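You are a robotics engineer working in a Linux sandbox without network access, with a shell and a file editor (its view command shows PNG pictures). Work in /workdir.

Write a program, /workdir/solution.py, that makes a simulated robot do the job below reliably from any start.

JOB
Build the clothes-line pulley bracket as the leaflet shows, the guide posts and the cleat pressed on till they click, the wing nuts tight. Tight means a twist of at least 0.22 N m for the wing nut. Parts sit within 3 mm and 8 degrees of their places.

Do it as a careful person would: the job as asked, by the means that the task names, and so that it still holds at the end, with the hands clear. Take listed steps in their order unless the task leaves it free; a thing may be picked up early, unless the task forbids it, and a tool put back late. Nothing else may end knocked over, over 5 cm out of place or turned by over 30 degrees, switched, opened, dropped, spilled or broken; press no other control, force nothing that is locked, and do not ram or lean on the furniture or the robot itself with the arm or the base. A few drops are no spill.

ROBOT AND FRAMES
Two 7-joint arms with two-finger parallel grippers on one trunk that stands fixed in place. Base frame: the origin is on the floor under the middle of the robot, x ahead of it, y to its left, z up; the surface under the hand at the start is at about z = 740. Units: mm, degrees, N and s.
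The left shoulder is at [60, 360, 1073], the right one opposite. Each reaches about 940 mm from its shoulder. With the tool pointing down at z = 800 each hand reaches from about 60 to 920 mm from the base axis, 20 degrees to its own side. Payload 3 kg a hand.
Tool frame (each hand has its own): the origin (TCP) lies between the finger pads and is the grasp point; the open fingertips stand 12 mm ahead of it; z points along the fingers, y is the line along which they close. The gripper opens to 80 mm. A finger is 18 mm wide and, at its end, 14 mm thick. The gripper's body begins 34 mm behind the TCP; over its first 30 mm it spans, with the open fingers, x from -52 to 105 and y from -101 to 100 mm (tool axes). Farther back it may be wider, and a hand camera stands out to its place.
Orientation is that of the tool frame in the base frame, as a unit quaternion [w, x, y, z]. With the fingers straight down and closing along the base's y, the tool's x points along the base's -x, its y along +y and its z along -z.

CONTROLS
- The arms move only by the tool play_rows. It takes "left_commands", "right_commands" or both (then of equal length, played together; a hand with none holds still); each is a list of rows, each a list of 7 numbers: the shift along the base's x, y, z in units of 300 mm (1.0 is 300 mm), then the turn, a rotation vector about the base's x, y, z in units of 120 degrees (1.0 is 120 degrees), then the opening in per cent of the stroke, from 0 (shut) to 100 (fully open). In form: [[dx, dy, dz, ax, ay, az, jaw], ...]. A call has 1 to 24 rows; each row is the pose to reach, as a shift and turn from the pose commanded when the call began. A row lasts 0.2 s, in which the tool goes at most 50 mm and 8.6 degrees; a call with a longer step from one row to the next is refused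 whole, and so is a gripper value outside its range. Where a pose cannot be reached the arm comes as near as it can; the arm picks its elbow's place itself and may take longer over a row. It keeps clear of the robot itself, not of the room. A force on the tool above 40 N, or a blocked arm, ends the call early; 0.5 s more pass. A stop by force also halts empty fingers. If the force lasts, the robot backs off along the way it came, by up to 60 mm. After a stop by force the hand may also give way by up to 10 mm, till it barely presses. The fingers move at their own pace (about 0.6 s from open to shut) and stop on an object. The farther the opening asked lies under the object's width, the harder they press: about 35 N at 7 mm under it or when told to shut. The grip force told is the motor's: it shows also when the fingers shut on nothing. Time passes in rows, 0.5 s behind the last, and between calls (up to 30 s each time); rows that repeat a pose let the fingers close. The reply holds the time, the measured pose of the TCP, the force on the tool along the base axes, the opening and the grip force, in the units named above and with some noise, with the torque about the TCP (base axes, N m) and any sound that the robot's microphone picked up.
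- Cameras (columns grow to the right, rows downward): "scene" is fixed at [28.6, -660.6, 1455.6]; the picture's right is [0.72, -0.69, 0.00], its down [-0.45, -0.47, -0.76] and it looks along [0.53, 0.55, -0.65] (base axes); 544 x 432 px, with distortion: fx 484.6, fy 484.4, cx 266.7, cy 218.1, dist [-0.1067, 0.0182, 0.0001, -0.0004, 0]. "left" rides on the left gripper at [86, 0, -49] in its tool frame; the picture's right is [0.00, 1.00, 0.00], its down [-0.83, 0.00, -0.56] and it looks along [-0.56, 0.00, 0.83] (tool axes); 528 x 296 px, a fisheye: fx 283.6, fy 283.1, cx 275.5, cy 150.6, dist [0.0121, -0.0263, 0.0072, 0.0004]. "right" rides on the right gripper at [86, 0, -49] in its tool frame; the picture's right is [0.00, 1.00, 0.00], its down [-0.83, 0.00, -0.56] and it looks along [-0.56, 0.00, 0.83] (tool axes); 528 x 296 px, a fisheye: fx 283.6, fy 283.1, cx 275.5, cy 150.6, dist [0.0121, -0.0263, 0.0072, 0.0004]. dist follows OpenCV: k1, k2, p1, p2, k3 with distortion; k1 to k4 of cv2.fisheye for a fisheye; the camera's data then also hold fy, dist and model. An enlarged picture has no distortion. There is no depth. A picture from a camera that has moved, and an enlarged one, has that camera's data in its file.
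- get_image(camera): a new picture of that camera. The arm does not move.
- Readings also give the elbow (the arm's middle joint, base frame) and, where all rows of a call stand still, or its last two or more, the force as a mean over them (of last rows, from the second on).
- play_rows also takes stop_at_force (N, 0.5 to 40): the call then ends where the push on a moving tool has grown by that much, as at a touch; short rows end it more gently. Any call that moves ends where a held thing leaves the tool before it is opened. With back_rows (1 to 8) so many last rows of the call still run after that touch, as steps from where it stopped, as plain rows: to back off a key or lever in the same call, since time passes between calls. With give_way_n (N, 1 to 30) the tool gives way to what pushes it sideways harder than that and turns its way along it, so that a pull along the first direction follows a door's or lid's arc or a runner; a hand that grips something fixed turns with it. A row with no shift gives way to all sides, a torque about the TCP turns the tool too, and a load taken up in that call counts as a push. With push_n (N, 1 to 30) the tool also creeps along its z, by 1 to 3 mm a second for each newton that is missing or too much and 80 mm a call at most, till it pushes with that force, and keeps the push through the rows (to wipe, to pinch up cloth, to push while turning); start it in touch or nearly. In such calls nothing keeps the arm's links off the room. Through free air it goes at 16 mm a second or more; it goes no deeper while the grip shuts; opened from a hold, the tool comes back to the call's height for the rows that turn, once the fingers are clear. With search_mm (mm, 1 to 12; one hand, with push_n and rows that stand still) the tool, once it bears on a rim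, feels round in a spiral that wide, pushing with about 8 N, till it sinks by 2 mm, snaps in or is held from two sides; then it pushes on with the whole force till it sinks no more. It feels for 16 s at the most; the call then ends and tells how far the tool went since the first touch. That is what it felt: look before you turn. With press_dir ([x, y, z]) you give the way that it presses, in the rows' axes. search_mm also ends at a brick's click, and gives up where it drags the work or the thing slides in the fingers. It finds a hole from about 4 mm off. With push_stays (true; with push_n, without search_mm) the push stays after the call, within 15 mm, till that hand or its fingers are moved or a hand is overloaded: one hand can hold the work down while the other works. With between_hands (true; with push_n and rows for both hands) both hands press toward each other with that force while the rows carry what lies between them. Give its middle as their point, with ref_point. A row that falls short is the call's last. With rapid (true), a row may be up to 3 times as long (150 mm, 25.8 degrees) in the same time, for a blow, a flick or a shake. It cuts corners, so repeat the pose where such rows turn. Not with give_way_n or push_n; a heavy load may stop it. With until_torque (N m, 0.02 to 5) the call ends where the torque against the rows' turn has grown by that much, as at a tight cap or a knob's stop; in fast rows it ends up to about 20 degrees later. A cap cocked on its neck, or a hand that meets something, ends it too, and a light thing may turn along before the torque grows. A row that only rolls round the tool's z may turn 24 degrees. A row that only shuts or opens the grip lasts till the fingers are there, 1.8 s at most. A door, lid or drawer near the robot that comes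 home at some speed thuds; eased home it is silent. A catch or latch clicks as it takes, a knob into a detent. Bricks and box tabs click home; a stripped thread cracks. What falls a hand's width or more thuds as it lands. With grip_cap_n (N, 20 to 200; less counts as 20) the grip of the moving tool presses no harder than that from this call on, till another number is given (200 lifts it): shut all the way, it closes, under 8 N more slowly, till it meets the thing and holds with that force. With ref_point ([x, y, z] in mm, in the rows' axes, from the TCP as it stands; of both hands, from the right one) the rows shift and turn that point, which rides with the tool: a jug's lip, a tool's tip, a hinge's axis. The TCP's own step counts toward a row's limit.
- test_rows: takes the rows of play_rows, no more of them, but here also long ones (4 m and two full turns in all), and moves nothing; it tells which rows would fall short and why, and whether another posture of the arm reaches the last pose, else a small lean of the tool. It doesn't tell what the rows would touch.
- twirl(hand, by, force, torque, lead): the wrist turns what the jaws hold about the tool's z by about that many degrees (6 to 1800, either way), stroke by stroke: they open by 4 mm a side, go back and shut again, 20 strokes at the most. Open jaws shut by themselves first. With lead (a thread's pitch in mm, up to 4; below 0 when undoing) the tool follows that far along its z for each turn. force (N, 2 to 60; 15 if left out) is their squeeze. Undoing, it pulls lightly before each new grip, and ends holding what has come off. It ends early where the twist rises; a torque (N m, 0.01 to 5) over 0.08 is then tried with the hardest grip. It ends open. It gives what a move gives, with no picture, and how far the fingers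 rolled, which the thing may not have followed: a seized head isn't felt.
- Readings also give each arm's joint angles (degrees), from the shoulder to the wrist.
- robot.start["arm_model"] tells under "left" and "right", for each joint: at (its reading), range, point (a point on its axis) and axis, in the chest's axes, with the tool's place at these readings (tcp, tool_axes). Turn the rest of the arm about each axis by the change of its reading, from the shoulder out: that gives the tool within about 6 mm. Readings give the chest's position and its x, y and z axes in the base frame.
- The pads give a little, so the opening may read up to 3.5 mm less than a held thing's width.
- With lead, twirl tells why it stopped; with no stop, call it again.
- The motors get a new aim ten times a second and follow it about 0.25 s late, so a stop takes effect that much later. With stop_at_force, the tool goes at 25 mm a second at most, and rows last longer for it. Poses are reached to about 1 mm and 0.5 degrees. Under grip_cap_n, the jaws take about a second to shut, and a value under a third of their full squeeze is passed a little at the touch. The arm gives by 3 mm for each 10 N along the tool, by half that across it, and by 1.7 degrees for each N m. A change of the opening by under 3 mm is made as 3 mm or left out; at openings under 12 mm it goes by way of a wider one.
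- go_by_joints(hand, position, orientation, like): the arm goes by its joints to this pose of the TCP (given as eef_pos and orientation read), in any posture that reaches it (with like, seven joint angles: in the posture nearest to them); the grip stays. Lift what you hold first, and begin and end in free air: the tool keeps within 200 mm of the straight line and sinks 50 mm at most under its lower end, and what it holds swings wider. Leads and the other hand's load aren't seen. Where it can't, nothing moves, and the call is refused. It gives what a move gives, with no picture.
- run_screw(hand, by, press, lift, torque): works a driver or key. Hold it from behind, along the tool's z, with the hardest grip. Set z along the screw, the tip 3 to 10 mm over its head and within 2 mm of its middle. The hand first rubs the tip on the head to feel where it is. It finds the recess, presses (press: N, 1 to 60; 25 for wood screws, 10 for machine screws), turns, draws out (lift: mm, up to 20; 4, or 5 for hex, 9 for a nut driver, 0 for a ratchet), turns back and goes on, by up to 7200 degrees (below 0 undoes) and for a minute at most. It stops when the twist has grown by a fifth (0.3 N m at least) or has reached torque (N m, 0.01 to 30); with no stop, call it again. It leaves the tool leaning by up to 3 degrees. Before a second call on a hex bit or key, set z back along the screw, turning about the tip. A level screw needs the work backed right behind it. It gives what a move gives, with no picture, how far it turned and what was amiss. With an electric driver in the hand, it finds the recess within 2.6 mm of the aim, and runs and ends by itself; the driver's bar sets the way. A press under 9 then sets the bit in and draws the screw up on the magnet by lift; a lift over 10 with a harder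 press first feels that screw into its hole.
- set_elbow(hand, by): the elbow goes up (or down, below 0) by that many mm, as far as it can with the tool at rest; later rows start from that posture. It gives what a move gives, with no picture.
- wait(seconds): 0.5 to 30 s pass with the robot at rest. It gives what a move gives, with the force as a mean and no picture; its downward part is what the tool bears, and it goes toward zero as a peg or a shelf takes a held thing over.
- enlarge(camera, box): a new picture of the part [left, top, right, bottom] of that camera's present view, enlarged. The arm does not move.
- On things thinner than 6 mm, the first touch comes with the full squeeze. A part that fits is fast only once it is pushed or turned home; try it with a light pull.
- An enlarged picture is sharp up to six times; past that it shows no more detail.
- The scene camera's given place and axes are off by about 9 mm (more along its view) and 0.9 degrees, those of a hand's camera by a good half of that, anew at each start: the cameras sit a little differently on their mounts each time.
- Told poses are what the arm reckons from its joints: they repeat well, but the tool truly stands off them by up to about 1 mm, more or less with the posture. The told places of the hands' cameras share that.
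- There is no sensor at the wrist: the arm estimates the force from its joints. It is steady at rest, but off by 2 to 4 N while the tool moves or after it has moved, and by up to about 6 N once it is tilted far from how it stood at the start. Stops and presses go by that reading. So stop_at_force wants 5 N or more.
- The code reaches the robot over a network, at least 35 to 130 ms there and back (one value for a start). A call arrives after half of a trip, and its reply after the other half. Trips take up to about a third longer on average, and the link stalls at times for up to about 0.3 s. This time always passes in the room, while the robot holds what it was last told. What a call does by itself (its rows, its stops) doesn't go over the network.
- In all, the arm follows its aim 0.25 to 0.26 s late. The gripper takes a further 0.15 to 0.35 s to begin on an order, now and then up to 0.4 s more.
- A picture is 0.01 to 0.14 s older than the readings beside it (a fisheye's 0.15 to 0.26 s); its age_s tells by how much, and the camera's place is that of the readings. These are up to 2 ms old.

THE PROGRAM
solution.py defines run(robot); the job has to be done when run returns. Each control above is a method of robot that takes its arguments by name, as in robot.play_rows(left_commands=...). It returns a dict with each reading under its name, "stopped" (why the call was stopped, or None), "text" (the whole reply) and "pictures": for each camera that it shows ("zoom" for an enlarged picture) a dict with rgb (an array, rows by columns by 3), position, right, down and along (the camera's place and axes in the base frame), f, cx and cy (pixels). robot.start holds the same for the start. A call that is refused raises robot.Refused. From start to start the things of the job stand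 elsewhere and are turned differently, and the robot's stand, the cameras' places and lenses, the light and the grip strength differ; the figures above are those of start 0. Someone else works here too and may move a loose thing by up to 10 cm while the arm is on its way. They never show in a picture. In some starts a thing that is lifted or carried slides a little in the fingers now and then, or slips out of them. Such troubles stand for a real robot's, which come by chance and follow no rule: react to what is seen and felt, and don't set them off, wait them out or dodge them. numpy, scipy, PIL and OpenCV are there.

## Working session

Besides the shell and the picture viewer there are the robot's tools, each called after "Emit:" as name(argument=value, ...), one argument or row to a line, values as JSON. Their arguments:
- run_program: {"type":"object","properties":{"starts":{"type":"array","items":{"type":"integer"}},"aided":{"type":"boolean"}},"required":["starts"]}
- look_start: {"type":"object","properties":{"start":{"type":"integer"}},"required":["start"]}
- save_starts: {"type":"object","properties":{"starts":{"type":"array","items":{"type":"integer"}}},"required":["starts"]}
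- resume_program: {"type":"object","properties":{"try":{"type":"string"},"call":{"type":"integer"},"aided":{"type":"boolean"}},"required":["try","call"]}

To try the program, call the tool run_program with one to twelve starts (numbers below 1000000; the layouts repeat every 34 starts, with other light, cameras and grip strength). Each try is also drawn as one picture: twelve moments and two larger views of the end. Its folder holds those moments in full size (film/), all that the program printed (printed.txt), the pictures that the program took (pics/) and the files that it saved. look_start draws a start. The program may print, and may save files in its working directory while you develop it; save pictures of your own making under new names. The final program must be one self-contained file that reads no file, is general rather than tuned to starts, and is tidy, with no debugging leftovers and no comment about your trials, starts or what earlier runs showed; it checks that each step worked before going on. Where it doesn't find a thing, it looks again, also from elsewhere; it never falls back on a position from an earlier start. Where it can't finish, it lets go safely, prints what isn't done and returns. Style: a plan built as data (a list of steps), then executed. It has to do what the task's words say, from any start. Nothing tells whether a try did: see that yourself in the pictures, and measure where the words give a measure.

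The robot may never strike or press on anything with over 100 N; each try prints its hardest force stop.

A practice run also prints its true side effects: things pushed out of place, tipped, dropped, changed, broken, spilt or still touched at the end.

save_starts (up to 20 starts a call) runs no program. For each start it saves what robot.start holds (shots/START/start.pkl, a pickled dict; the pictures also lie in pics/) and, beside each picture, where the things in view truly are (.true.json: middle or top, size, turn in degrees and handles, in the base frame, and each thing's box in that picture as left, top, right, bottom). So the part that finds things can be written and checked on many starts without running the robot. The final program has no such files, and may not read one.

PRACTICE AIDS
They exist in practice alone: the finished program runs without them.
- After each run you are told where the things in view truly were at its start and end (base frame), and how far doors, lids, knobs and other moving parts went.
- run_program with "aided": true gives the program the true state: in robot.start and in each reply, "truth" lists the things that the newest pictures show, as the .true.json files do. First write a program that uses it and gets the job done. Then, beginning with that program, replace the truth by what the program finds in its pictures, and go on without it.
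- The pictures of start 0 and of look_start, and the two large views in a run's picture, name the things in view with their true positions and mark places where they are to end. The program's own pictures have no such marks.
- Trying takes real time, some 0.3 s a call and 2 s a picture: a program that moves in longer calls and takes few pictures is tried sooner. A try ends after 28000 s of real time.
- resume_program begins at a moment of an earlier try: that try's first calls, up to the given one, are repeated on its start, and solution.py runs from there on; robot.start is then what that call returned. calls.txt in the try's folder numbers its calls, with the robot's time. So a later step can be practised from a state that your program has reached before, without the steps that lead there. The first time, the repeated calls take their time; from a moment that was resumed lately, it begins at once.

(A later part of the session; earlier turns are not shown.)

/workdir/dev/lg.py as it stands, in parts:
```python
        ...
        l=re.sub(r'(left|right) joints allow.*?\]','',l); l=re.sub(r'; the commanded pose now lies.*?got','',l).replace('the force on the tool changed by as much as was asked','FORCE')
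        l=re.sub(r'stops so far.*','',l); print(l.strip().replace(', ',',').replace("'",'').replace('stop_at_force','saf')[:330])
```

```bash
cd /workdir/dev; f(){ awk -v a=$2 -v b=$3 '{ if (match($0,/#[0-9]+/)) n=substr($0,RSTART+1,RLENGTH-1)+0; if (n>=a && n<=b) print }' ../runs/036_start$1/log.txt | grep -av "zoom\|wait" | sed 's/stops so far.*//;s/^ *//' | cut -c1-$4; }; f 188 1419 1426 170; f 188 1448 1460 330; grep -ah -i "refus" ../runs/0[23]*/log.txt | sed 's/[0-9.]\+/N/g' | cut -c1-260 | sort | uniq -c | sort -rn | head -5; cat log.py
```

```text
measure nut True 0.91 (346.0,199.5,752.4|yaw-120.1 lean120.0 to150)
#1421 1898.3 l play1  p=[332.3, 206.7, 890.3] F=[-0.9, 1.2, -1.1] M=0.17 w=53.6 g=0.2  
#1422 1899.7 l play4  p=[333.3, 206.5, 779.9] F=[-0.2, 0.7, -0.9] M=0.19 w=53.6 g=0.0  
#1423 1902.2 l play10 {'stop_at_force': 7.0} p=[333.2, 207.1, 755.7] F=[-0.3, 0.5, 0.1] M=0.29 w=53.6 g=0.0  
#1424 1903.9 l play1  p=[333.1, 207.1, 755.7] F=[-0.2, 0.6, 0.0] M=0.29 w=38.6 g=38.0  
#1425 1905.1 l play3  p=[333.5, 207.6, 889.3] F=[-0.5, -0.8, -2.3] M=-0.19 w=11.8 g=0.1 stopped in row 3 (left hand): the held thing left the tool; the commanded pose is 
TROUBLE 1425 the nut slipped out
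#1426 1906.4 l play1  p=[333.1, 207.6, 889.3] F=[-0.5, -0.3, -1.9] M=-0.1 w=54.1 g=0.0  
#1448 1937.1 r go_b  p=[329.7, 212.9, 890.1] F=[0.9, 1.7, 1.0] M=0.11 w=79.6 g=0.1  
measure nut True 0.89 (338.1,207.5,748.4|yaw-119.6 lean90.0 to150)
#1451 go_by_joints REFUSED it found no way there; nothing moved [320.4900746785271, 217.47316505921597, 890.0] [109.54174013072998, 38.55396994066545, -45.41885779067244, 106.34761777489177, 16.946251622017655, 48.33119410131917, 88.35128699381585]
#1452 1940.0 r go_b  p=[330.4, 212.1, 979.5] F=[1.8, 0.6, 2.1] M=0.03 w=79.6 g=0.1  
#1453 go_by_joints REFUSED it found no way there; nothing moved [320.4900746785271, 217.47316505921597, 890.0] [109.54174013072998, 38.55396994066545, -45.41885779067244, 106.34761777489177, 16.946251622017655, 48.33119410131917, 88.35128699381585]
#1454 1942.0 r go_b  p=[319.8, 217.7, 979.8] F=[1.1, 0.2, 3.6] M=0.11 w=79.6 g=0.0  
#1455 go_by_joints REFUSED it found no way there; nothing moved [320.4900746785271, 217.47316505921597, 890.0] [109.54174013072998, 38.55396994066545, -45.41885779067244, 106.34761777489177, 16.946251622017655, 48.33119410131917, 88.35128699381585]
#1456 1942.9 r go_b  p=[320.2, 217.5, 979.7] F=[0.9, -0.2, 3.4] M=0.12 w=79.6 g=0.0  
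#1457 1943.7 r go_b  p=[320.2, 217.5, 979.7] F=[1.0, -0.1, 3.4] M=0.13 w=79.6 g=0.1  
#1458 go_by_joints REFUSED it found no way there; nothing moved [320.4900746785271, 217.47316505921597, 890.0] [109.54174013072998, 38.55396994066545, -45.41885779067244, 106.34761777489177, 16.946251622017655, 48.33119410131917, 88.35128699381585]
#1459 1946.9 r go_b  p=[480.4, -150.0, 1010.2] F=[1.7, 1.1, 2.5] M=0.14 w=79.6 g=0.1  
#1460 go_by_joints REFUSED it found no way there; nothing moved [320.4900746785271, 217.47316505921597, 890.0] [109.54174013072998, 38.55396994066545, -45.41885779067244, 106.34761777489177, 16.946251622017655, 48.33119410131917, 88.35128699381585]
     97    #N go_by_joints REFUSED it found no way there; nothing moved [N, N, N] [N, N, -N, N, N, N, N]
      5    #N go_by_joints REFUSED it found no way there; nothing moved [N, N, N] [N, -N, N, N, N, N, N]
      4    #N go_by_joints REFUSED it found no way there; nothing moved [N, -N, N] [N, -N, N, N, N, N, N]
      3    #N go_by_joints REFUSED it found no way there; nothing moved [N, -N, N] [-N, N, -N, N, -N, N, -N]
      2    #N go_by_joints REFUSED it found no way there; nothing moved [N, -N, N] [N, N, -N, N, -N, N, -N]

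import time as _time
class Logged:
    """dev proxy: logs every call"""
    def __init__(self,robot,n=0): self._r=robot; self.start=robot.start; self.Refused=robot.Refused; self.n=n; self.t=0; self.h='left'
    def __getattr__(self,name):
        if name.startswith('_'): raise AttributeError(name)
        f=getattr(self._r,name)
        def g(**k):
            self.n+=1
            try: r=f(**k)
            except self.Refused as e:
                note(f'   #{self.n} {name} REFUSED {e} {k.get("position")} {k.get("like")}'); raise
            self.t=r.get('time',self.t)
            h=k.get('hand') or k.get('camera') or ('left' if 'left_commands' in k else 'right' if 'right_commands' in k else getattr(self,'h','left')); self.h=h
            if name!='enlarge':
                o={a:b for a,b in k.items() if not a.endswith('commands') and a not in('hand','like','orientation','position')}
                rows=k.get(h+'_commands')
                snd=[l for l in r['text'].split('\n') if not l.startswith(('left_','right_','time','chest','truth','stopped','left joints','right joints'))]
                note(f"   #{self.n} {r['time']:.1f} {h[0]} {name[:4]}{len(rows) if rows else ''} {o or ''} p={r[h+'_eef_pos']} F={r[h+'_force']} M={r[h+'_moment'][2]} w={r[h+'_gripper_width']} g={r[h+'_grip_force']} {r['stopped'] or ''} {' '.join(snd)[:300]}")
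            else: note(f'   #{self.n} zoom {h}')
            return r
        return g
def note(*a):
    with open('log.txt','a') as f: print(*a,file=f)
def pz(p): return '(%.1f,%.1f,%.1f|yaw%.1f lean%.1f to%.0f)'%(*place_of(p),bearing(p[:3,0]),lean_of(p),bearing(p[:3,2]))
```

```bash
cd /workdir/dev; python3 - <<'E'
import glob,re,numpy as np
seen=set(); ok={'l':[], 'r':[]}
for f in sorted(glob.glob('/workdir/runs/0[23]*/log.txt')):
    for l in open(f,errors='ignore'):
        m=re.search(r'REFUSED.*?(\[.*?\]) (\[.*\])',l)
        if m:
            k=(f.split('/')[-2],tuple((np.array(eval(m[1]))/5).round()*5))
            if k not in seen: seen.add(k); print(k[0],np.round(eval(m[1])),np.round(eval(m[2])))
        m=re.search(r' ([lr]) go_b  p=(\[.*?\])',l)
        if m: ok[m[1]].append(eval(m[2]))
for h,s in (('l',1),('r',-1)):
    p=np.array(ok[h]); p=p[p[:,2]<900]; a=np.degrees(np.arctan2(360-s*p[:,1],p[:,0]-60))
    print(h,len(p),np.percentile(a,[50,90,99,100]).round(),np.unique((p[a>55][:,:2]/20).round()*20,axis=0).tolist(), 'minx',np.sort(p[:,0])[[0,10,50]])
E
```

```text
026_start100 [ 582. -303.  890.] [-17.  34.   9. 105.  38.  87.  34.]
026_start75 [ 512. -321.  890.] [ 15.  34.  -4. 102. -14. 101. -14.]
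026_start86 [466. 471. 890.] [-22.  30.   2. 108.   8. 100.   7.]
029_start128 [419. 444. 890.] [ -7.  23.  -2. 120.  -7.  95.  -6.]
030_start12 [ 480.  150. 1010.] [ 26.  -9.   0. 138.   0.  50.  26.]
030_start2 [ 251. -200.  980.] [ 35.  -3.   1. 141.   5. 101.   4.]
030_start2 [ 480. -150. 1010.] [ 26.  -9.   0. 138.   0.  50.  27.]
030_start9 [340.  52. 890.] [ 65.  26.  -4. 117. -24.  93. -19.]
033_start12 [ 480.  150. 1010.] [ 26.  -9.   0. 138.   0.  50.  27.]
035_start136 [319.  -6. 890.] [ 56.  34.  -0. 102.  -4. 103.  -3.]
035_start153 [ 372. -396.  890.] [ -3.  17.  -1. 130.  -3.  92.  -2.]
035_start153 [ 372. -396.  980.] [ -3.   7.  -1. 129.  -4. 104.  -3.]
036_start188 [320. 217. 890.] [110.  39. -45. 106.  17.  48.  88.]
036_start188 [330. 213. 890.] [ 71.  28.  -7. 109.   4.  44.  62.]
036_start188 [320. 218. 890.] [110.  39. -46. 106.  17.  48.  89.]
l 2310 [22. 51. 61. 66.] [[320.0, -180.0], [320.0, -80.0], [320.0, -60.0], [320.0, -40.0], [320.0, -20.0], [320.0, -0.0], [340.0, -100.0], [340.0, -80.0], [340.0, -60.0], [340.0, -40.0], [360.0, -320.0], [360.0, -220.0], [360.0, -200.0], [360.0, -180.0], [360.0, -160.0], [360.0, -140.0], [360.0, -120.0], [360.0, -100.0], [360.0, -80.0], [360.0, -60.0], [380.0, -340.0], [380.0, -300.0], [380.0, -220.0], [380.0, -200.0], [380.0, -180.0], [380.0, -160.0], [380.0, -140.0], [400.0, -340.0], [400.0, -300.0], [400.0, -260.0], [400.0, -220.0], [400.0, -200.0], [400.0, -180.0], [400.0, -160.0], [400.0, -140.0], [420.0, -280.0], [420.0, -260.0], [420.0, -240.0], [420.0, -220.0], [420.0, -200.0], [420.0, -180.0], [420.0, -160.0], [440.0, -200.0], [460.0, -300.0], [460.0, -260.0], [480.0, -300.0], [500.0, -320.0]] minx [313.6 316.1 337.6]
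r 2204 [24. 54. 65. 68.] [[300.0, 240.0], [320.0, 20.0], [320.0, 40.0], [320.0, 60.0], [320.0, 80.0], [320.0, 120.0], [320.0, 140.0], [320.0, 180.0], [320.0, 200.0], [320.0, 220.0], [320.0, 260.0], [340.0, 60.0], [340.0, 80.0], [340.0, 100.0], [340.0, 180.0], [340.0, 200.0], [340.0, 220.0], [340.0, 300.0], [340.0, 320.0], [340.0, 340.0], [360.0, 80.0], [360.0, 100.0], [360.0, 120.0], [360.0, 140.0], [360.0, 160.0], [360.0, 180.0], [360.0, 220.0], [360.0, 240.0], [360.0, 320.0], [360.0, 340.0], [380.0, 100.0], [380.0, 140.0], [380.0, 160.0], [380.0, 180.0], [380.0, 200.0], [380.0, 240.0], [380.0, 300.0], [380.0, 320.0], [380.0, 340.0], [400.0, 120.0], [400.0, 140.0], [400.0, 200.0], [400.0, 220.0], [400.0, 240.0], [400.0, 260.0], [400.0, 280.0], [400.0, 360.0], [420.0, 140.0], [420.0, 160.0], [420.0, 180.0], [420.0, 200.0], [420.0, 220.0], [420.0, 240.0], [420.0, 260.0], [420.0, 280.0], [440.0, 180.0], [440.0, 200.0], [440.0, 220.0], [440.0, 240.0], [440.0, 260.0], [440.0, 280.0], [440.0, 320.0], [440.0, 340.0], [460.0, 240.0], [460.0, 260.0], [480.0, 240.0], [480.0, 260.0], [480.0, 320.0], [500.0, 300.0]] minx [308.4 315.5 316.6]
```

```bash
cd /workdir/dev; f(){ awk -v a=$2 -v b=$3 '{ if (match($0,/#[0-9]+/)) n=substr($0,RSTART+1,RLENGTH-1)+0; if (n>=a && n<=b) print }' ../runs/036_start$1/log.txt | grep -av "zoom\|wait" | sed 's/stops so far.*//;s/^ *//;s/(the readings.*measured one//' | cut -c1-$4; }; for s in 147 181 199 176; do echo "== $s"; for n in $(grep -a "^TROUBLE.*pulley" ../runs/036_start$s/log.txt | cut -d' ' -f2); do f $s $((n-9)) $n 150 | tail -8 | grep -av "play1 .*g=0\|play4"; done; done
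```

```text
== 147
#676 895.0 l play10 {'stop_at_force': 7.0} p=[938.0, 418.0, 756.0] F=[-0.3, -0.9, -0.3] M=0.1 w=67.6 g=0.1  
#677 896.9 l play1  p=[938.0, 417.9, 756.1] F=[-0.6, -0.8, -0.4] M=0.06 w=49.8 g=39.1  
#678 898.1 l play3  p=[937.6, 419.1, 889.3] F=[0.3, -0.2, -1.0] M=0.28 w=49.8 g=39.1  
pick left pulley tilt 45 w=49.8
#679 900.2 l go_b  p=[906.9, 426.7, 871.9] F=[-2.7, -0.1, -0.9] M=-0.06 w=0.0 g=30.1 stopped (left hand): the held thing left the tool; the commanded 
TROUBLE 679 the pulley slipped out
== 181
#501 654.3 l play10 {'stop_at_force': 7.0} p=[939.7, 419.4, 755.8] F=[-1.5, 0.3, -1.1] M=-0.09 w=67.5 g=0.1  
#502 656.0 l play1  p=[939.8, 419.5, 755.8] F=[-1.0, 0.1, -1.0] M=-0.07 w=49.8 g=45.1  
#503 657.4 l play3  p=[939.2, 419.1, 890.1] F=[-0.7, -0.5, 0.3] M=-0.08 w=49.6 g=43.5  
pick left pulley tilt 45 w=49.6
#504 659.1 l go_b  p=[928.4, 421.1, 882.8] F=[-0.5, -2.0, 0.1] M=0.03 w=0.0 g=34.5 stopped (left hand): the held thing left the tool; the commanded po
TROUBLE 504 the pulley slipped out
#553 736.7 l play10 {'stop_at_force': 7.0} p=[532.1, 347.6, 753.3] F=[1.0, 0.3, 0.8] M=0.0 w=67.2 g=0.0  
#554 738.4 l play1  p=[532.0, 347.6, 753.3] F=[1.0, 0.2, 0.7] M=0.0 w=50.4 g=45.0  
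pick left pulley tilt 0 w=50.4
#556 741.4 l go_b  p=[591.8, 275.8, 895.9] F=[0.2, -4.2, 0.1] M=0.01 w=28.3 g=0.0 stopped (left hand): the held thing left the tool; the commanded pos
TROUBLE 556 the pulley slipped out
== 199
#534 662.1 l play10 {'stop_at_force': 7.0} p=[758.4, 410.1, 753.7] F=[0.2, -0.8, 0.3] M=0.05 w=66.5 g=0.0  
#535 663.8 l play1  p=[757.9, 410.2, 753.3] F=[0.1, -0.6, -0.8] M=-0.02 w=50.5 g=49.4  
pick left pulley tilt 0 w=50.5
#537 666.9 l go_b  p=[561.2, -10.8, 887.5] F=[-6.0, -6.9, -3.0] M=-0.28 w=10.7 g=0.2 stopped (left hand): the held thing left the tool; the commanded 
TROUBLE 537 the pulley slipped out
== 176
#529 662.5 l play3  p=[633.1, 459.0, 889.7] F=[1.0, 0.7, -1.2] M=0.19 w=67.0 g=0.1  
measure pulley True 0.93 (632.5,458.5,740.0|yaw0.0 lean0.0 to0)
#534 668.4 l play10 {'stop_at_force': 7.0} p=[633.0, 458.5, 753.2] F=[-0.4, 0.1, -1.4] M=0.2 w=67.0 g=0.0  
#535 669.9 l play1  p=[632.7, 458.5, 753.2] F=[0.1, -0.2, -1.4] M=0.13 w=0.0 g=30.4  
TROUBLE 536 the fingers did not get the pulley
```

```bash
cd /workdir/dev; for s in 147 176 192 188; do echo "== $s"; grep -a -B1 -A0 "passed its lim" ../runs/036_start$s/log.txt | grep -av "^--" | sed 's/stops so far.*//;s/^ *//;s/(the readings.*measured one//;s/stopped in//;s/the force on the tool passed its//' | cut -c1-170; done
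```

```text
== 147
#134 174.7 r play5  p=[644.6, 80.3, 794.4] F=[-7.2, -3.3, 28.8] M=0.03 w=0.0 g=31.0  
#135 175.7 r play3  p=[646.0, 80.5, 794.7] F=[-0.7, -0.5, 5.5] M=-0.08 w=10.0 g=0.1  row 2 (right hand):  limit at 48 N  
#147 190.9 r play5  p=[644.1, 80.1, 794.2] F=[-8.0, -5.9, 29.0] M=-0.15 w=0.0 g=30.1  
#148 191.8 r play3  p=[645.6, 80.5, 794.7] F=[-1.2, -0.6, 9.5] M=-0.14 w=1.0 g=0.4  row 2 (right hand):  limit at 47 N  
#329 440.2 r play4  p=[643.5, -82.1, 794.6] F=[-7.9, -3.3, 30.1] M=-0.13 w=0.0 g=28.9  
#330 441.2 r play3  p=[645.2, -81.5, 794.9] F=[-0.4, 0.9, 4.1] M=-0.14 w=0.0 g=0.3  row 2 (right hand):  limit at 48 N  
#342 456.2 r play4  p=[642.2, -82.6, 794.5] F=[-9.2, -3.6, 31.3] M=-0.23 w=0.0 g=28.1  
#343 457.2 r play3  p=[644.0, -81.9, 794.9] F=[-3.9, 3.0, 11.0] M=-0.14 w=6.6 g=0.0  row 2 (right hand):  limit at 44 N  
#382 509.5 r play4  p=[641.2, -83.0, 793.8] F=[-7.5, -3.2, 30.2] M=-0.05 w=0.0 g=30.2  
#383 510.6 r play3  p=[641.6, -82.9, 793.5] F=[-2.3, 0.1, 0.4] M=-0.17 w=0.2 g=0.1  row 2 (right hand):  limit at 47 N  heard: snap 
== 176
#161 204.3 l play4  p=[446.7, 33.6, 794.3] F=[-1.7, 3.2, 30.3] M=0.28 w=0.0 g=31.2  
#162 205.1 l play3  p=[447.1, 33.4, 794.9] F=[1.0, 1.4, 2.6] M=0.09 w=0.0 g=31.1  row 2 (left hand):  limit at 54 N  
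#174 218.8 l play3  p=[446.5, 33.1, 794.2] F=[-2.8, 2.8, 30.9] M=0.23 w=0.0 g=30.8  
#175 219.7 l play3  p=[446.3, 33.3, 794.2] F=[3.6, -0.7, -0.6] M=0.15 w=0.0 g=0.0  row 2 (left hand):  limit at 42 N  heard: snap 
#238 308.5 l play4  p=[475.2, -33.3, 794.8] F=[-4.7, 4.2, 31.2] M=0.12 w=0.0 g=29.9  
#239 309.4 l play3  p=[476.1, -34.1, 795.3] F=[0.2, -1.5, 8.9] M=0.02 w=0.0 g=0.0  row 2 (left hand):  limit at 52 N  
#251 323.7 l play4  p=[474.9, -33.9, 795.1] F=[-2.1, 5.7, 29.7] M=0.17 w=0.0 g=31.1  
#252 324.5 l play3  p=[474.9, -34.3, 795.4] F=[0.5, 0.7, 0.1] M=0.09 w=10.0 g=0.0  row 2 (left hand):  limit at 49 N  
== 192
#239 306.7 l play4  p=[599.8, 33.9, 793.9] F=[-4.6, 2.6, 29.5] M=0.02 w=0.0 g=28.8  
#240 307.6 l play3  p=[600.4, 34.0, 793.9] F=[2.1, 1.8, 6.8] M=0.21 w=7.6 g=0.6  row 2 (left hand):  limit at 50 N  heard: snap 
#1363 1823.5 r play4  p=[596.4, -63.6, 799.0] F=[-7.5, -3.7, 29.8] M=0.02 w=0.0 g=28.0  
#1364 1824.5 r play3  p=[597.4, -63.8, 798.2] F=[-2.1, 1.0, 4.9] M=-0.01 w=9.9 g=0.3  row 2 (right hand):  limit at 46 N  heard: snap 
== 188
#176 212.5 l play4  p=[536.4, 113.0, 794.6] F=[-5.2, 2.5, 31.0] M=0.32 w=0.0 g=29.2  
#177 213.4 l play3  p=[537.7, 112.7, 795.1] F=[-0.1, -0.9, 5.5] M=0.31 w=0.0 g=28.8  row 2 (left hand):  limit at 51 N  
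#189 227.8 l play4  p=[536.5, 114.5, 795.0] F=[-4.9, 3.2, 31.2] M=0.13 w=0.0 g=29.3  
#190 228.7 l play3  p=[537.1, 114.5, 794.3] F=[-0.4, -0.8, 1.6] M=0.2 w=9.9 g=0.1  row 2 (left hand):  limit at 47 N  
```

```bash
cd /workdir/dev; cat > pr.py <<'E'
import glob,re,sys,numpy as np
for f in sorted(sum((glob.glob(f'/workdir/runs/{p}*/log.txt') for p in sys.argv[1:]),[])):
    L=open(f,errors='ignore').read().splitlines(); out=[]; name=None; seat=None
    for i,l in enumerate(L):
        if l.startswith('STEP'): name=l.split()[1]; x=float(l.split()[2]); x=176 if name=='cleat' else x
        m=re.match(r'measure_bracket \((.*?),(.*?),(.*?)\|yaw(\S+)',l)
        if m: a=np.radians(float(m[4])); seat=np.array([float(m[1])+x*np.cos(a),float(m[2])+x*np.sin(a)])
        if l.startswith('seated'): h=eval(l.split(' ',3)[3])[2]
        if name in('post','cleat') and 'stop_at_force' in l and ' w=0.0' in l or (name in('post','cleat') and 'stop_at_force' in l and re.search(r' w=0\.\d',l)):
            j=i; rows=[]
            while j<len(L) and 'play' in L[j] and float(re.search(r' w=(\S+)',L[j])[1])<12:
                rows.append((eval(re.search(r'p=(\[.*?\])',L[j])[1]),eval(re.search(r'F=(\[.*?\])',L[j])[1]),'snap' in L[j],'its lim' in L[j])); j+=1
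            k=next((k for k,r in enumerate(rows) if r[2]),None)
            last=[r for r in rows[:k] if r[0][2]<810 and not r[3]]; last=last[-1] if last else rows[0]
            off=np.array(last[0][:2])-seat; lat=np.array(last[1][:2])-rows[0][1][:2]
            out.append(f"{name[0]}{l.split()[2]}h{h:.1f} {last[1][2]:.0f}N l{np.linalg.norm(lat):.0f} o{np.linalg.norm(off):.1f}{'X' if k is None else '!' if rows[k][3] else ''}")
    print(f.split('start')[1][:-8],' | '.join(out))
E
python3 pr.py 029 035 036
```

```text
108 plh1.9 16N l5 o0.7 | plh1.7 11N l0 o2.7 | crh1.5 21N l5 o0.4
115 prh1.7 20N l5 o1.4 | prh1.4 26N l5 o0.6 | plh1.8 12N l3 o0.9 | clh1.7 10N l3 o1.2
118 plh1.7 30N l5 o3.2! | prh1.6 24N l6 o0.4 | prh1.6 20N l6 o0.6 | crh1.8 27N l7 o0.0
122 plh1.9 27N l6 o0.7 | plh1.5 15N l5 o0.6 | plh1.6 20N l5 o1.0 | crh0.9 10N l2 o0.5
124 plh1.9 13N l5 o1.1 | plh1.5 19N l6 o0.9 | plh1.7 25N l8 o0.4
125 plh1.7 20N l5 o0.6 | prh1.7 29N l8 o0.4! | prh2.0 19N l5 o0.7 | clh2.6 20N l8 o0.5
127 plh1.5 19N l3 o1.5 | prh1.2 9N l1 o1.6 | plh1.4 28N l5 o2.5! | crh1.0 21N l5 o1.9
128 prh1.8 10N l3 o0.5 | prh1.3 10N l0 o1.1 | clh1.9 13N l6 o0.5
129 prh2.3 14N l3 o1.1 | plh1.5 12N l1 o2.3 | plh1.4 19N l3 o0.6
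132 prh1.8 12N l6 o0.4 | prh1.3 19N l7 o0.5 | plh1.9 30N l6 o2.3X | plh1.5 31N l5 o2.0! | crh1.5 20N l6 o0.3
133 plh1.5 30N l6 o2.5X | plh1.6 32N l7 o0.7! | plh1.5 30N l7 o2.4! | prh1.3 21N l5 o0.4 | crh1.8 14N l2 o0.7
135 prh1.7 28N l7 o0.6! | prh1.6 29N l9 o0.8! | plh1.6 22N l3 o1.9
136 prh1.5 20N l7 o0.6 | plh1.4 30N l5 o1.1! | plh1.8 19N l6 o0.8 | crh1.9 14N l3 o0.8
138 prh1.6 12N l4 o0.5 | plh1.4 12N l5 o0.9 | plh1.7 18N l6 o0.5 | crh2.0 27N l7 o0.7
139 prh1.7 11N l3 o0.8 | plh2.0 14N l4 o0.5 | plh1.9 22N l5 o0.2 | crh1.6 10N l2 o1.5
140 prh1.6 25N l8 o0.6 | prh1.5 21N l8 o2.3 | crh2.0 13N l6 o0.9
147 prh0.9 30N l9 o1.5X | prh1.0 29N l6 o1.7X | plh1.6 24N l7 o0.2 | plh1.2 30N l7 o1.7X | plh1.6 30N l7 o1.8X | plh1.4 24N l6 o1.1 | prh1.6 19N l7 o0.3
148 prh1.7 12N l4 o0.6 | prh1.7 24N l5 o0.9 | plh1.7 29N l7 o3.7!
150 plh1.9 15N l3 o0.2 | plh1.8 4N l0 o1.0 | plh2.0 12N l2 o1.9 | crh1.3 30N l7 o2.0!
151 prh1.9 22N l5 o0.4 | prh1.6 30N l7 o0.4! | plh1.4 33N l6 o2.3X | plh1.4 31N l5 o1.1X | plh1.2 20N l5 o0.3 | crh1.2 29N l7 o1.0!
153 plh2.1 11N l4 o1.6 | plh1.6 12N l2 o2.0 | plh1.9 15N l6 o0.6 | clh1.9 23N l5 o2.9
157 plh1.6 13N l6 o0.7 | plh1.9 30N l9 o1.7! | plh2.2 18N l6 o0.2 | crh1.6 20N l5 o0.8
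160 prh1.9 21N l7 o0.9 | prh1.9 20N l7 o1.6 | prh1.8 17N l7 o0.8 | clh1.7 13N l3 o0.9
164 plh1.7 13N l4 o0.8 | prh1.3 29N l7 o0.7! | plh1.7 13N l4 o0.1
147 prh1.6 29N l6 o2.0X | prh1.0 29N l8 o1.4X | plh1.5 24N l5 o1.0 | plh1.6 19N l5 o0.9 | prh1.3 30N l8 o1.8X | prh1.4 31N l9 o0.7X | prh1.2 30N l7 o0.8! | crh1.6 18N l5 o3.8
164 plh1.4 20N l4 o0.4 | prh1.5 28N l5 o0.4! | plh1.3 13N l4 o0.4 | crh2.2 20N l6 o0.6
176 plh1.5 16N l6 o0.4 | plh1.5 30N l6 o2.3X | plh1.3 31N l5 o2.5! | plh1.8 31N l9 o0.9X | plh1.8 30N l7 o1.1X | prh1.7 26N l5 o0.7 | clh1.1 12N l5 o0.9
181 prh1.6 18N l7 o0.6 | prh1.5 11N l5 o0.9 | prh1.4 10N l2 o1.9 | crh2.2 19N l5 o0.4
188 plh1.8 21N l4 o0.8 | plh2.2 31N l6 o2.6X | plh1.6 31N l6 o1.3X | plh2.2 19N l6 o0.7
192 plh1.7 20N l6 o0.8 | plh1.6 19N l4 o2.9 | plh1.6 30N l5 o2.7! | crh1.4 30N l6 o3.3!
198 plh1.8 13N l5 o1.5 | prh1.3 11N l4 o0.1 | plh2.2 26N l7 o0.3
199 prh1.3 9N l1 o1.9 | prh1.7 12N l5 o0.7 | plh1.9 25N l6 o0.5 | crh1.9 14N l3 o0.3
```

```bash
cd /workdir; wc -l src/*; cat dev/mk.sh; cat dev/ed.py; cat src/10_geometry*
```

```text
  168 src/10_geometry.py
  156 src/20_shapes.py
   35 src/25_plan.py
  217 src/30_vision.py
  253 src/35_finding.py
  173 src/40_arm.py
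  311 src/50_world.py
  358 src/60_shop.py
  279 src/70_fitting.py
   27 src/80_run.py
 1977 total
#!/bin/bash
# builds solution.py from src and an optional experiment file
cd /workdir; cat src/*.py $@ > solution.py; python3 -m py_compile solution.py
def sub(f,a,b):
    f='/workdir/src/'+f; s=open(f).read(); assert s.count(a)==1,(f,a,s.count(a)); open(f,'w').write(s.replace(a,b))
def between(f,a,b,new):
    f='/workdir/src/'+f; s=open(f).read(); i=s.index(a); j=s.index(b,i) if b else len(s); open(f,'w').write(s[:i]+new+s[j:])
import math
from dataclasses import dataclass, replace
from functools import cached_property, lru_cache
from typing import Callable

import cv2
import numpy as np
from scipy.optimize import least_squares
from scipy.spatial import ConvexHull
from scipy.spatial.transform import Rotation

TABLE = 740.0
EZ = np.array([0.0, 0.0, 1.0])


class Trouble(Exception):
    """One attempt at a step went wrong."""


class Refusal(Trouble):
    """The robot would not make a move."""


MISHAPS = (Trouble, ValueError, cv2.error)      # the last two come from fitting to a picture that shows nothing


# ---------------------------------------------------------------- poses (4 x 4, mm and degrees)

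def shift(x=0.0, y=0.0, z=0.0):
    pose = np.eye(4)
    pose[:3, 3] = x, y, z
    return pose


def turn(x=0.0, y=0.0, z=0.0):
    """A turn by a rotation vector."""
    pose = np.eye(4)
    pose[:3, :3] = cv2.Rodrigues(np.radians([x, y, z]))[0]
    return pose


def inverse(pose):
    back = np.eye(4)
    back[:3, :3] = pose[:3, :3].T
    back[:3, 3] = -pose[:3, :3].T @ pose[:3, 3]
    return back


def carry(pose, points):
    return np.asarray(points, float) @ pose[:3, :3].T + pose[:3, 3]


def place_of(pose):
    return pose[:3, 3].copy()


def moved_to(pose, place):
    return shift(*(place - place_of(pose))) @ pose


def raised(pose, by):
    return shift(z=by) @ pose


def apart(one, other):
    """The level distance between two poses."""
    return length(one[:2, 3] - other[:2, 3])


def lean_of(pose):
    """The angle between the pose's z and the vertical."""
    return math.degrees(math.acos(np.clip(pose[2, 2], -1, 1)))


def turn_between(old, new):
    return Rotation.from_matrix(new[:3, :3] @ old[:3, :3].T).as_rotvec(degrees=True)


def nudged(pose, change):
    """The pose shifted by change[:3] and turned about its own origin by change[3:6]."""
    return moved_to(turn(*change[3:6]) @ pose, place_of(pose) + change[:3])


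def length(vector):
    return float(np.linalg.norm(vector))


def bearing(vector):
    return math.degrees(math.atan2(vector[1], vector[0]))


def toward(angle):
    return np.array([math.cos(math.radians(angle)), math.sin(math.radians(angle)), 0.0])


def wrapped(angle, period=360.0):
    return (angle + period / 2) % period - period / 2


def tool_pose(place, heading, tilt=0.0, slant=0.0):
    """Fingers down, the camera's side facing `heading`; a positive tilt raises the camera, a slant one finger."""
    return shift(*place) @ turn(z=heading) @ turn(y=-tilt) @ turn(x=slant) @ np.diag([1.0, -1.0, -1.0, 1.0])


# ---------------------------------------------------------------- arm kinematics

class Kinematics:
    def __init__(self, model, chest):
        self.zero = np.array(model["at"], float)
        self.low, self.high = np.array(model["range"], float).T
        self.points = carry(chest, model["point"])
        axes = np.array(model["axis"], float) @ chest[:3, :3].T
        self.axes = axes / np.linalg.norm(axes, axis=1, keepdims=True)
        tool = shift(*model["tcp"])
        tool[:3, :3] = Rotation.from_matrix(np.array(model["tool_axes"]).T).as_matrix()
        self.tool = chest @ tool
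        self.shoulder = self.points[0]

    def forward(self, joints):
        """The tool's pose, and each joint's place and axis."""
        turns = Rotation.from_rotvec(self.axes * (joints - self.zero)[:, None], degrees=True).as_matrix()
        steps = np.tile(np.eye(4), (7, 1, 1))
        steps[:, :3, :3] = turns
        steps[:, :3, 3] = self.points - np.einsum("ijk,ik->ij", turns, self.points)
        for index in range(1, 7):
            steps[index] = steps[index - 1] @ steps[index]
        points = np.einsum("ijk,ik->ij", steps[:, :3, :3], self.points) + steps[:, :3, 3]
        return steps[6] @ self.tool, points, np.einsum("ijk,ik->ij", steps[:, :3, :3], self.axes)

    def solve(self, pose, seed, relax=True):
        """Joint angles for the pose, starting from seed; None when it is out of reach."""
        joints = np.array(seed, float)
        middle, half = (self.high + self.low) / 2, (self.high - self.low) / 2
        for count in range(30):
            tool, points, axes = self.forward(joints)
            error = np.r_[(pose[:3, 3] - tool[:3, 3]) / 200, np.radians(turn_between(tool, pose))]
            relaxing = relax and count < 14
            if length(error) < 1e-3 and not relaxing:
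                return joints
            jacobian = np.vstack([np.cross(axes, tool[:3, 3] - points).T / 200, axes.T])
            back = jacobian.T @ np.linalg.inv(jacobian @ jacobian.T + 1e-3 * np.eye(6))
            change = back @ error
            if relaxing:
                used = (joints - middle) / half
                pull = -0.8 * used ** 5
                pull[[2, 4]] -= used[[2, 4]] * (0.5, 0.1)
                change += pull - back @ (jacobian @ pull)
            change *= min(1.0, 0.5 / max(np.abs(change).max(), 1e-9))
            joints = np.clip(joints + np.degrees(change), self.low + 7, self.high - 7)
        return None

    def strain(self, joints):
        """Small for an easy posture: far from the limits, elbow up and not stretched."""
        margin = np.minimum(joints - self.low, self.high - joints)
        stretch = max(0.0, 60 - joints[3]) + max(0.0, 20 - abs(joints[5]))
        return float(np.maximum(0, 30 - margin).sum() + stretch + 0.5 * abs(joints[2]) + 0.1 * abs(joints[4]))

    def posture(self, pose):
        """The easiest joint angles for the pose, or None."""
        wrist = place_of(pose) - 207 * pose[:3, 2]
        if length(wrist - self.shoulder) > 800:
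            return None
        sense = np.sign(self.axes[0, 2])
        swing = bearing(wrist - self.shoulder)
        roll = sense * (swing + 180 - bearing(pose[:3, 0]))
        rolls = [r for r in (wrapped(roll) - 360, wrapped(roll)) if self.low[6] - 60 < r < self.high[6] + 60]
        found = [self.solve(pose, [sense * swing, 35, 0, 105, 0, 50, r]) for r in rolls]
        return min((joints for joints in found if joints is not None), key=self.strain, default=None)
```

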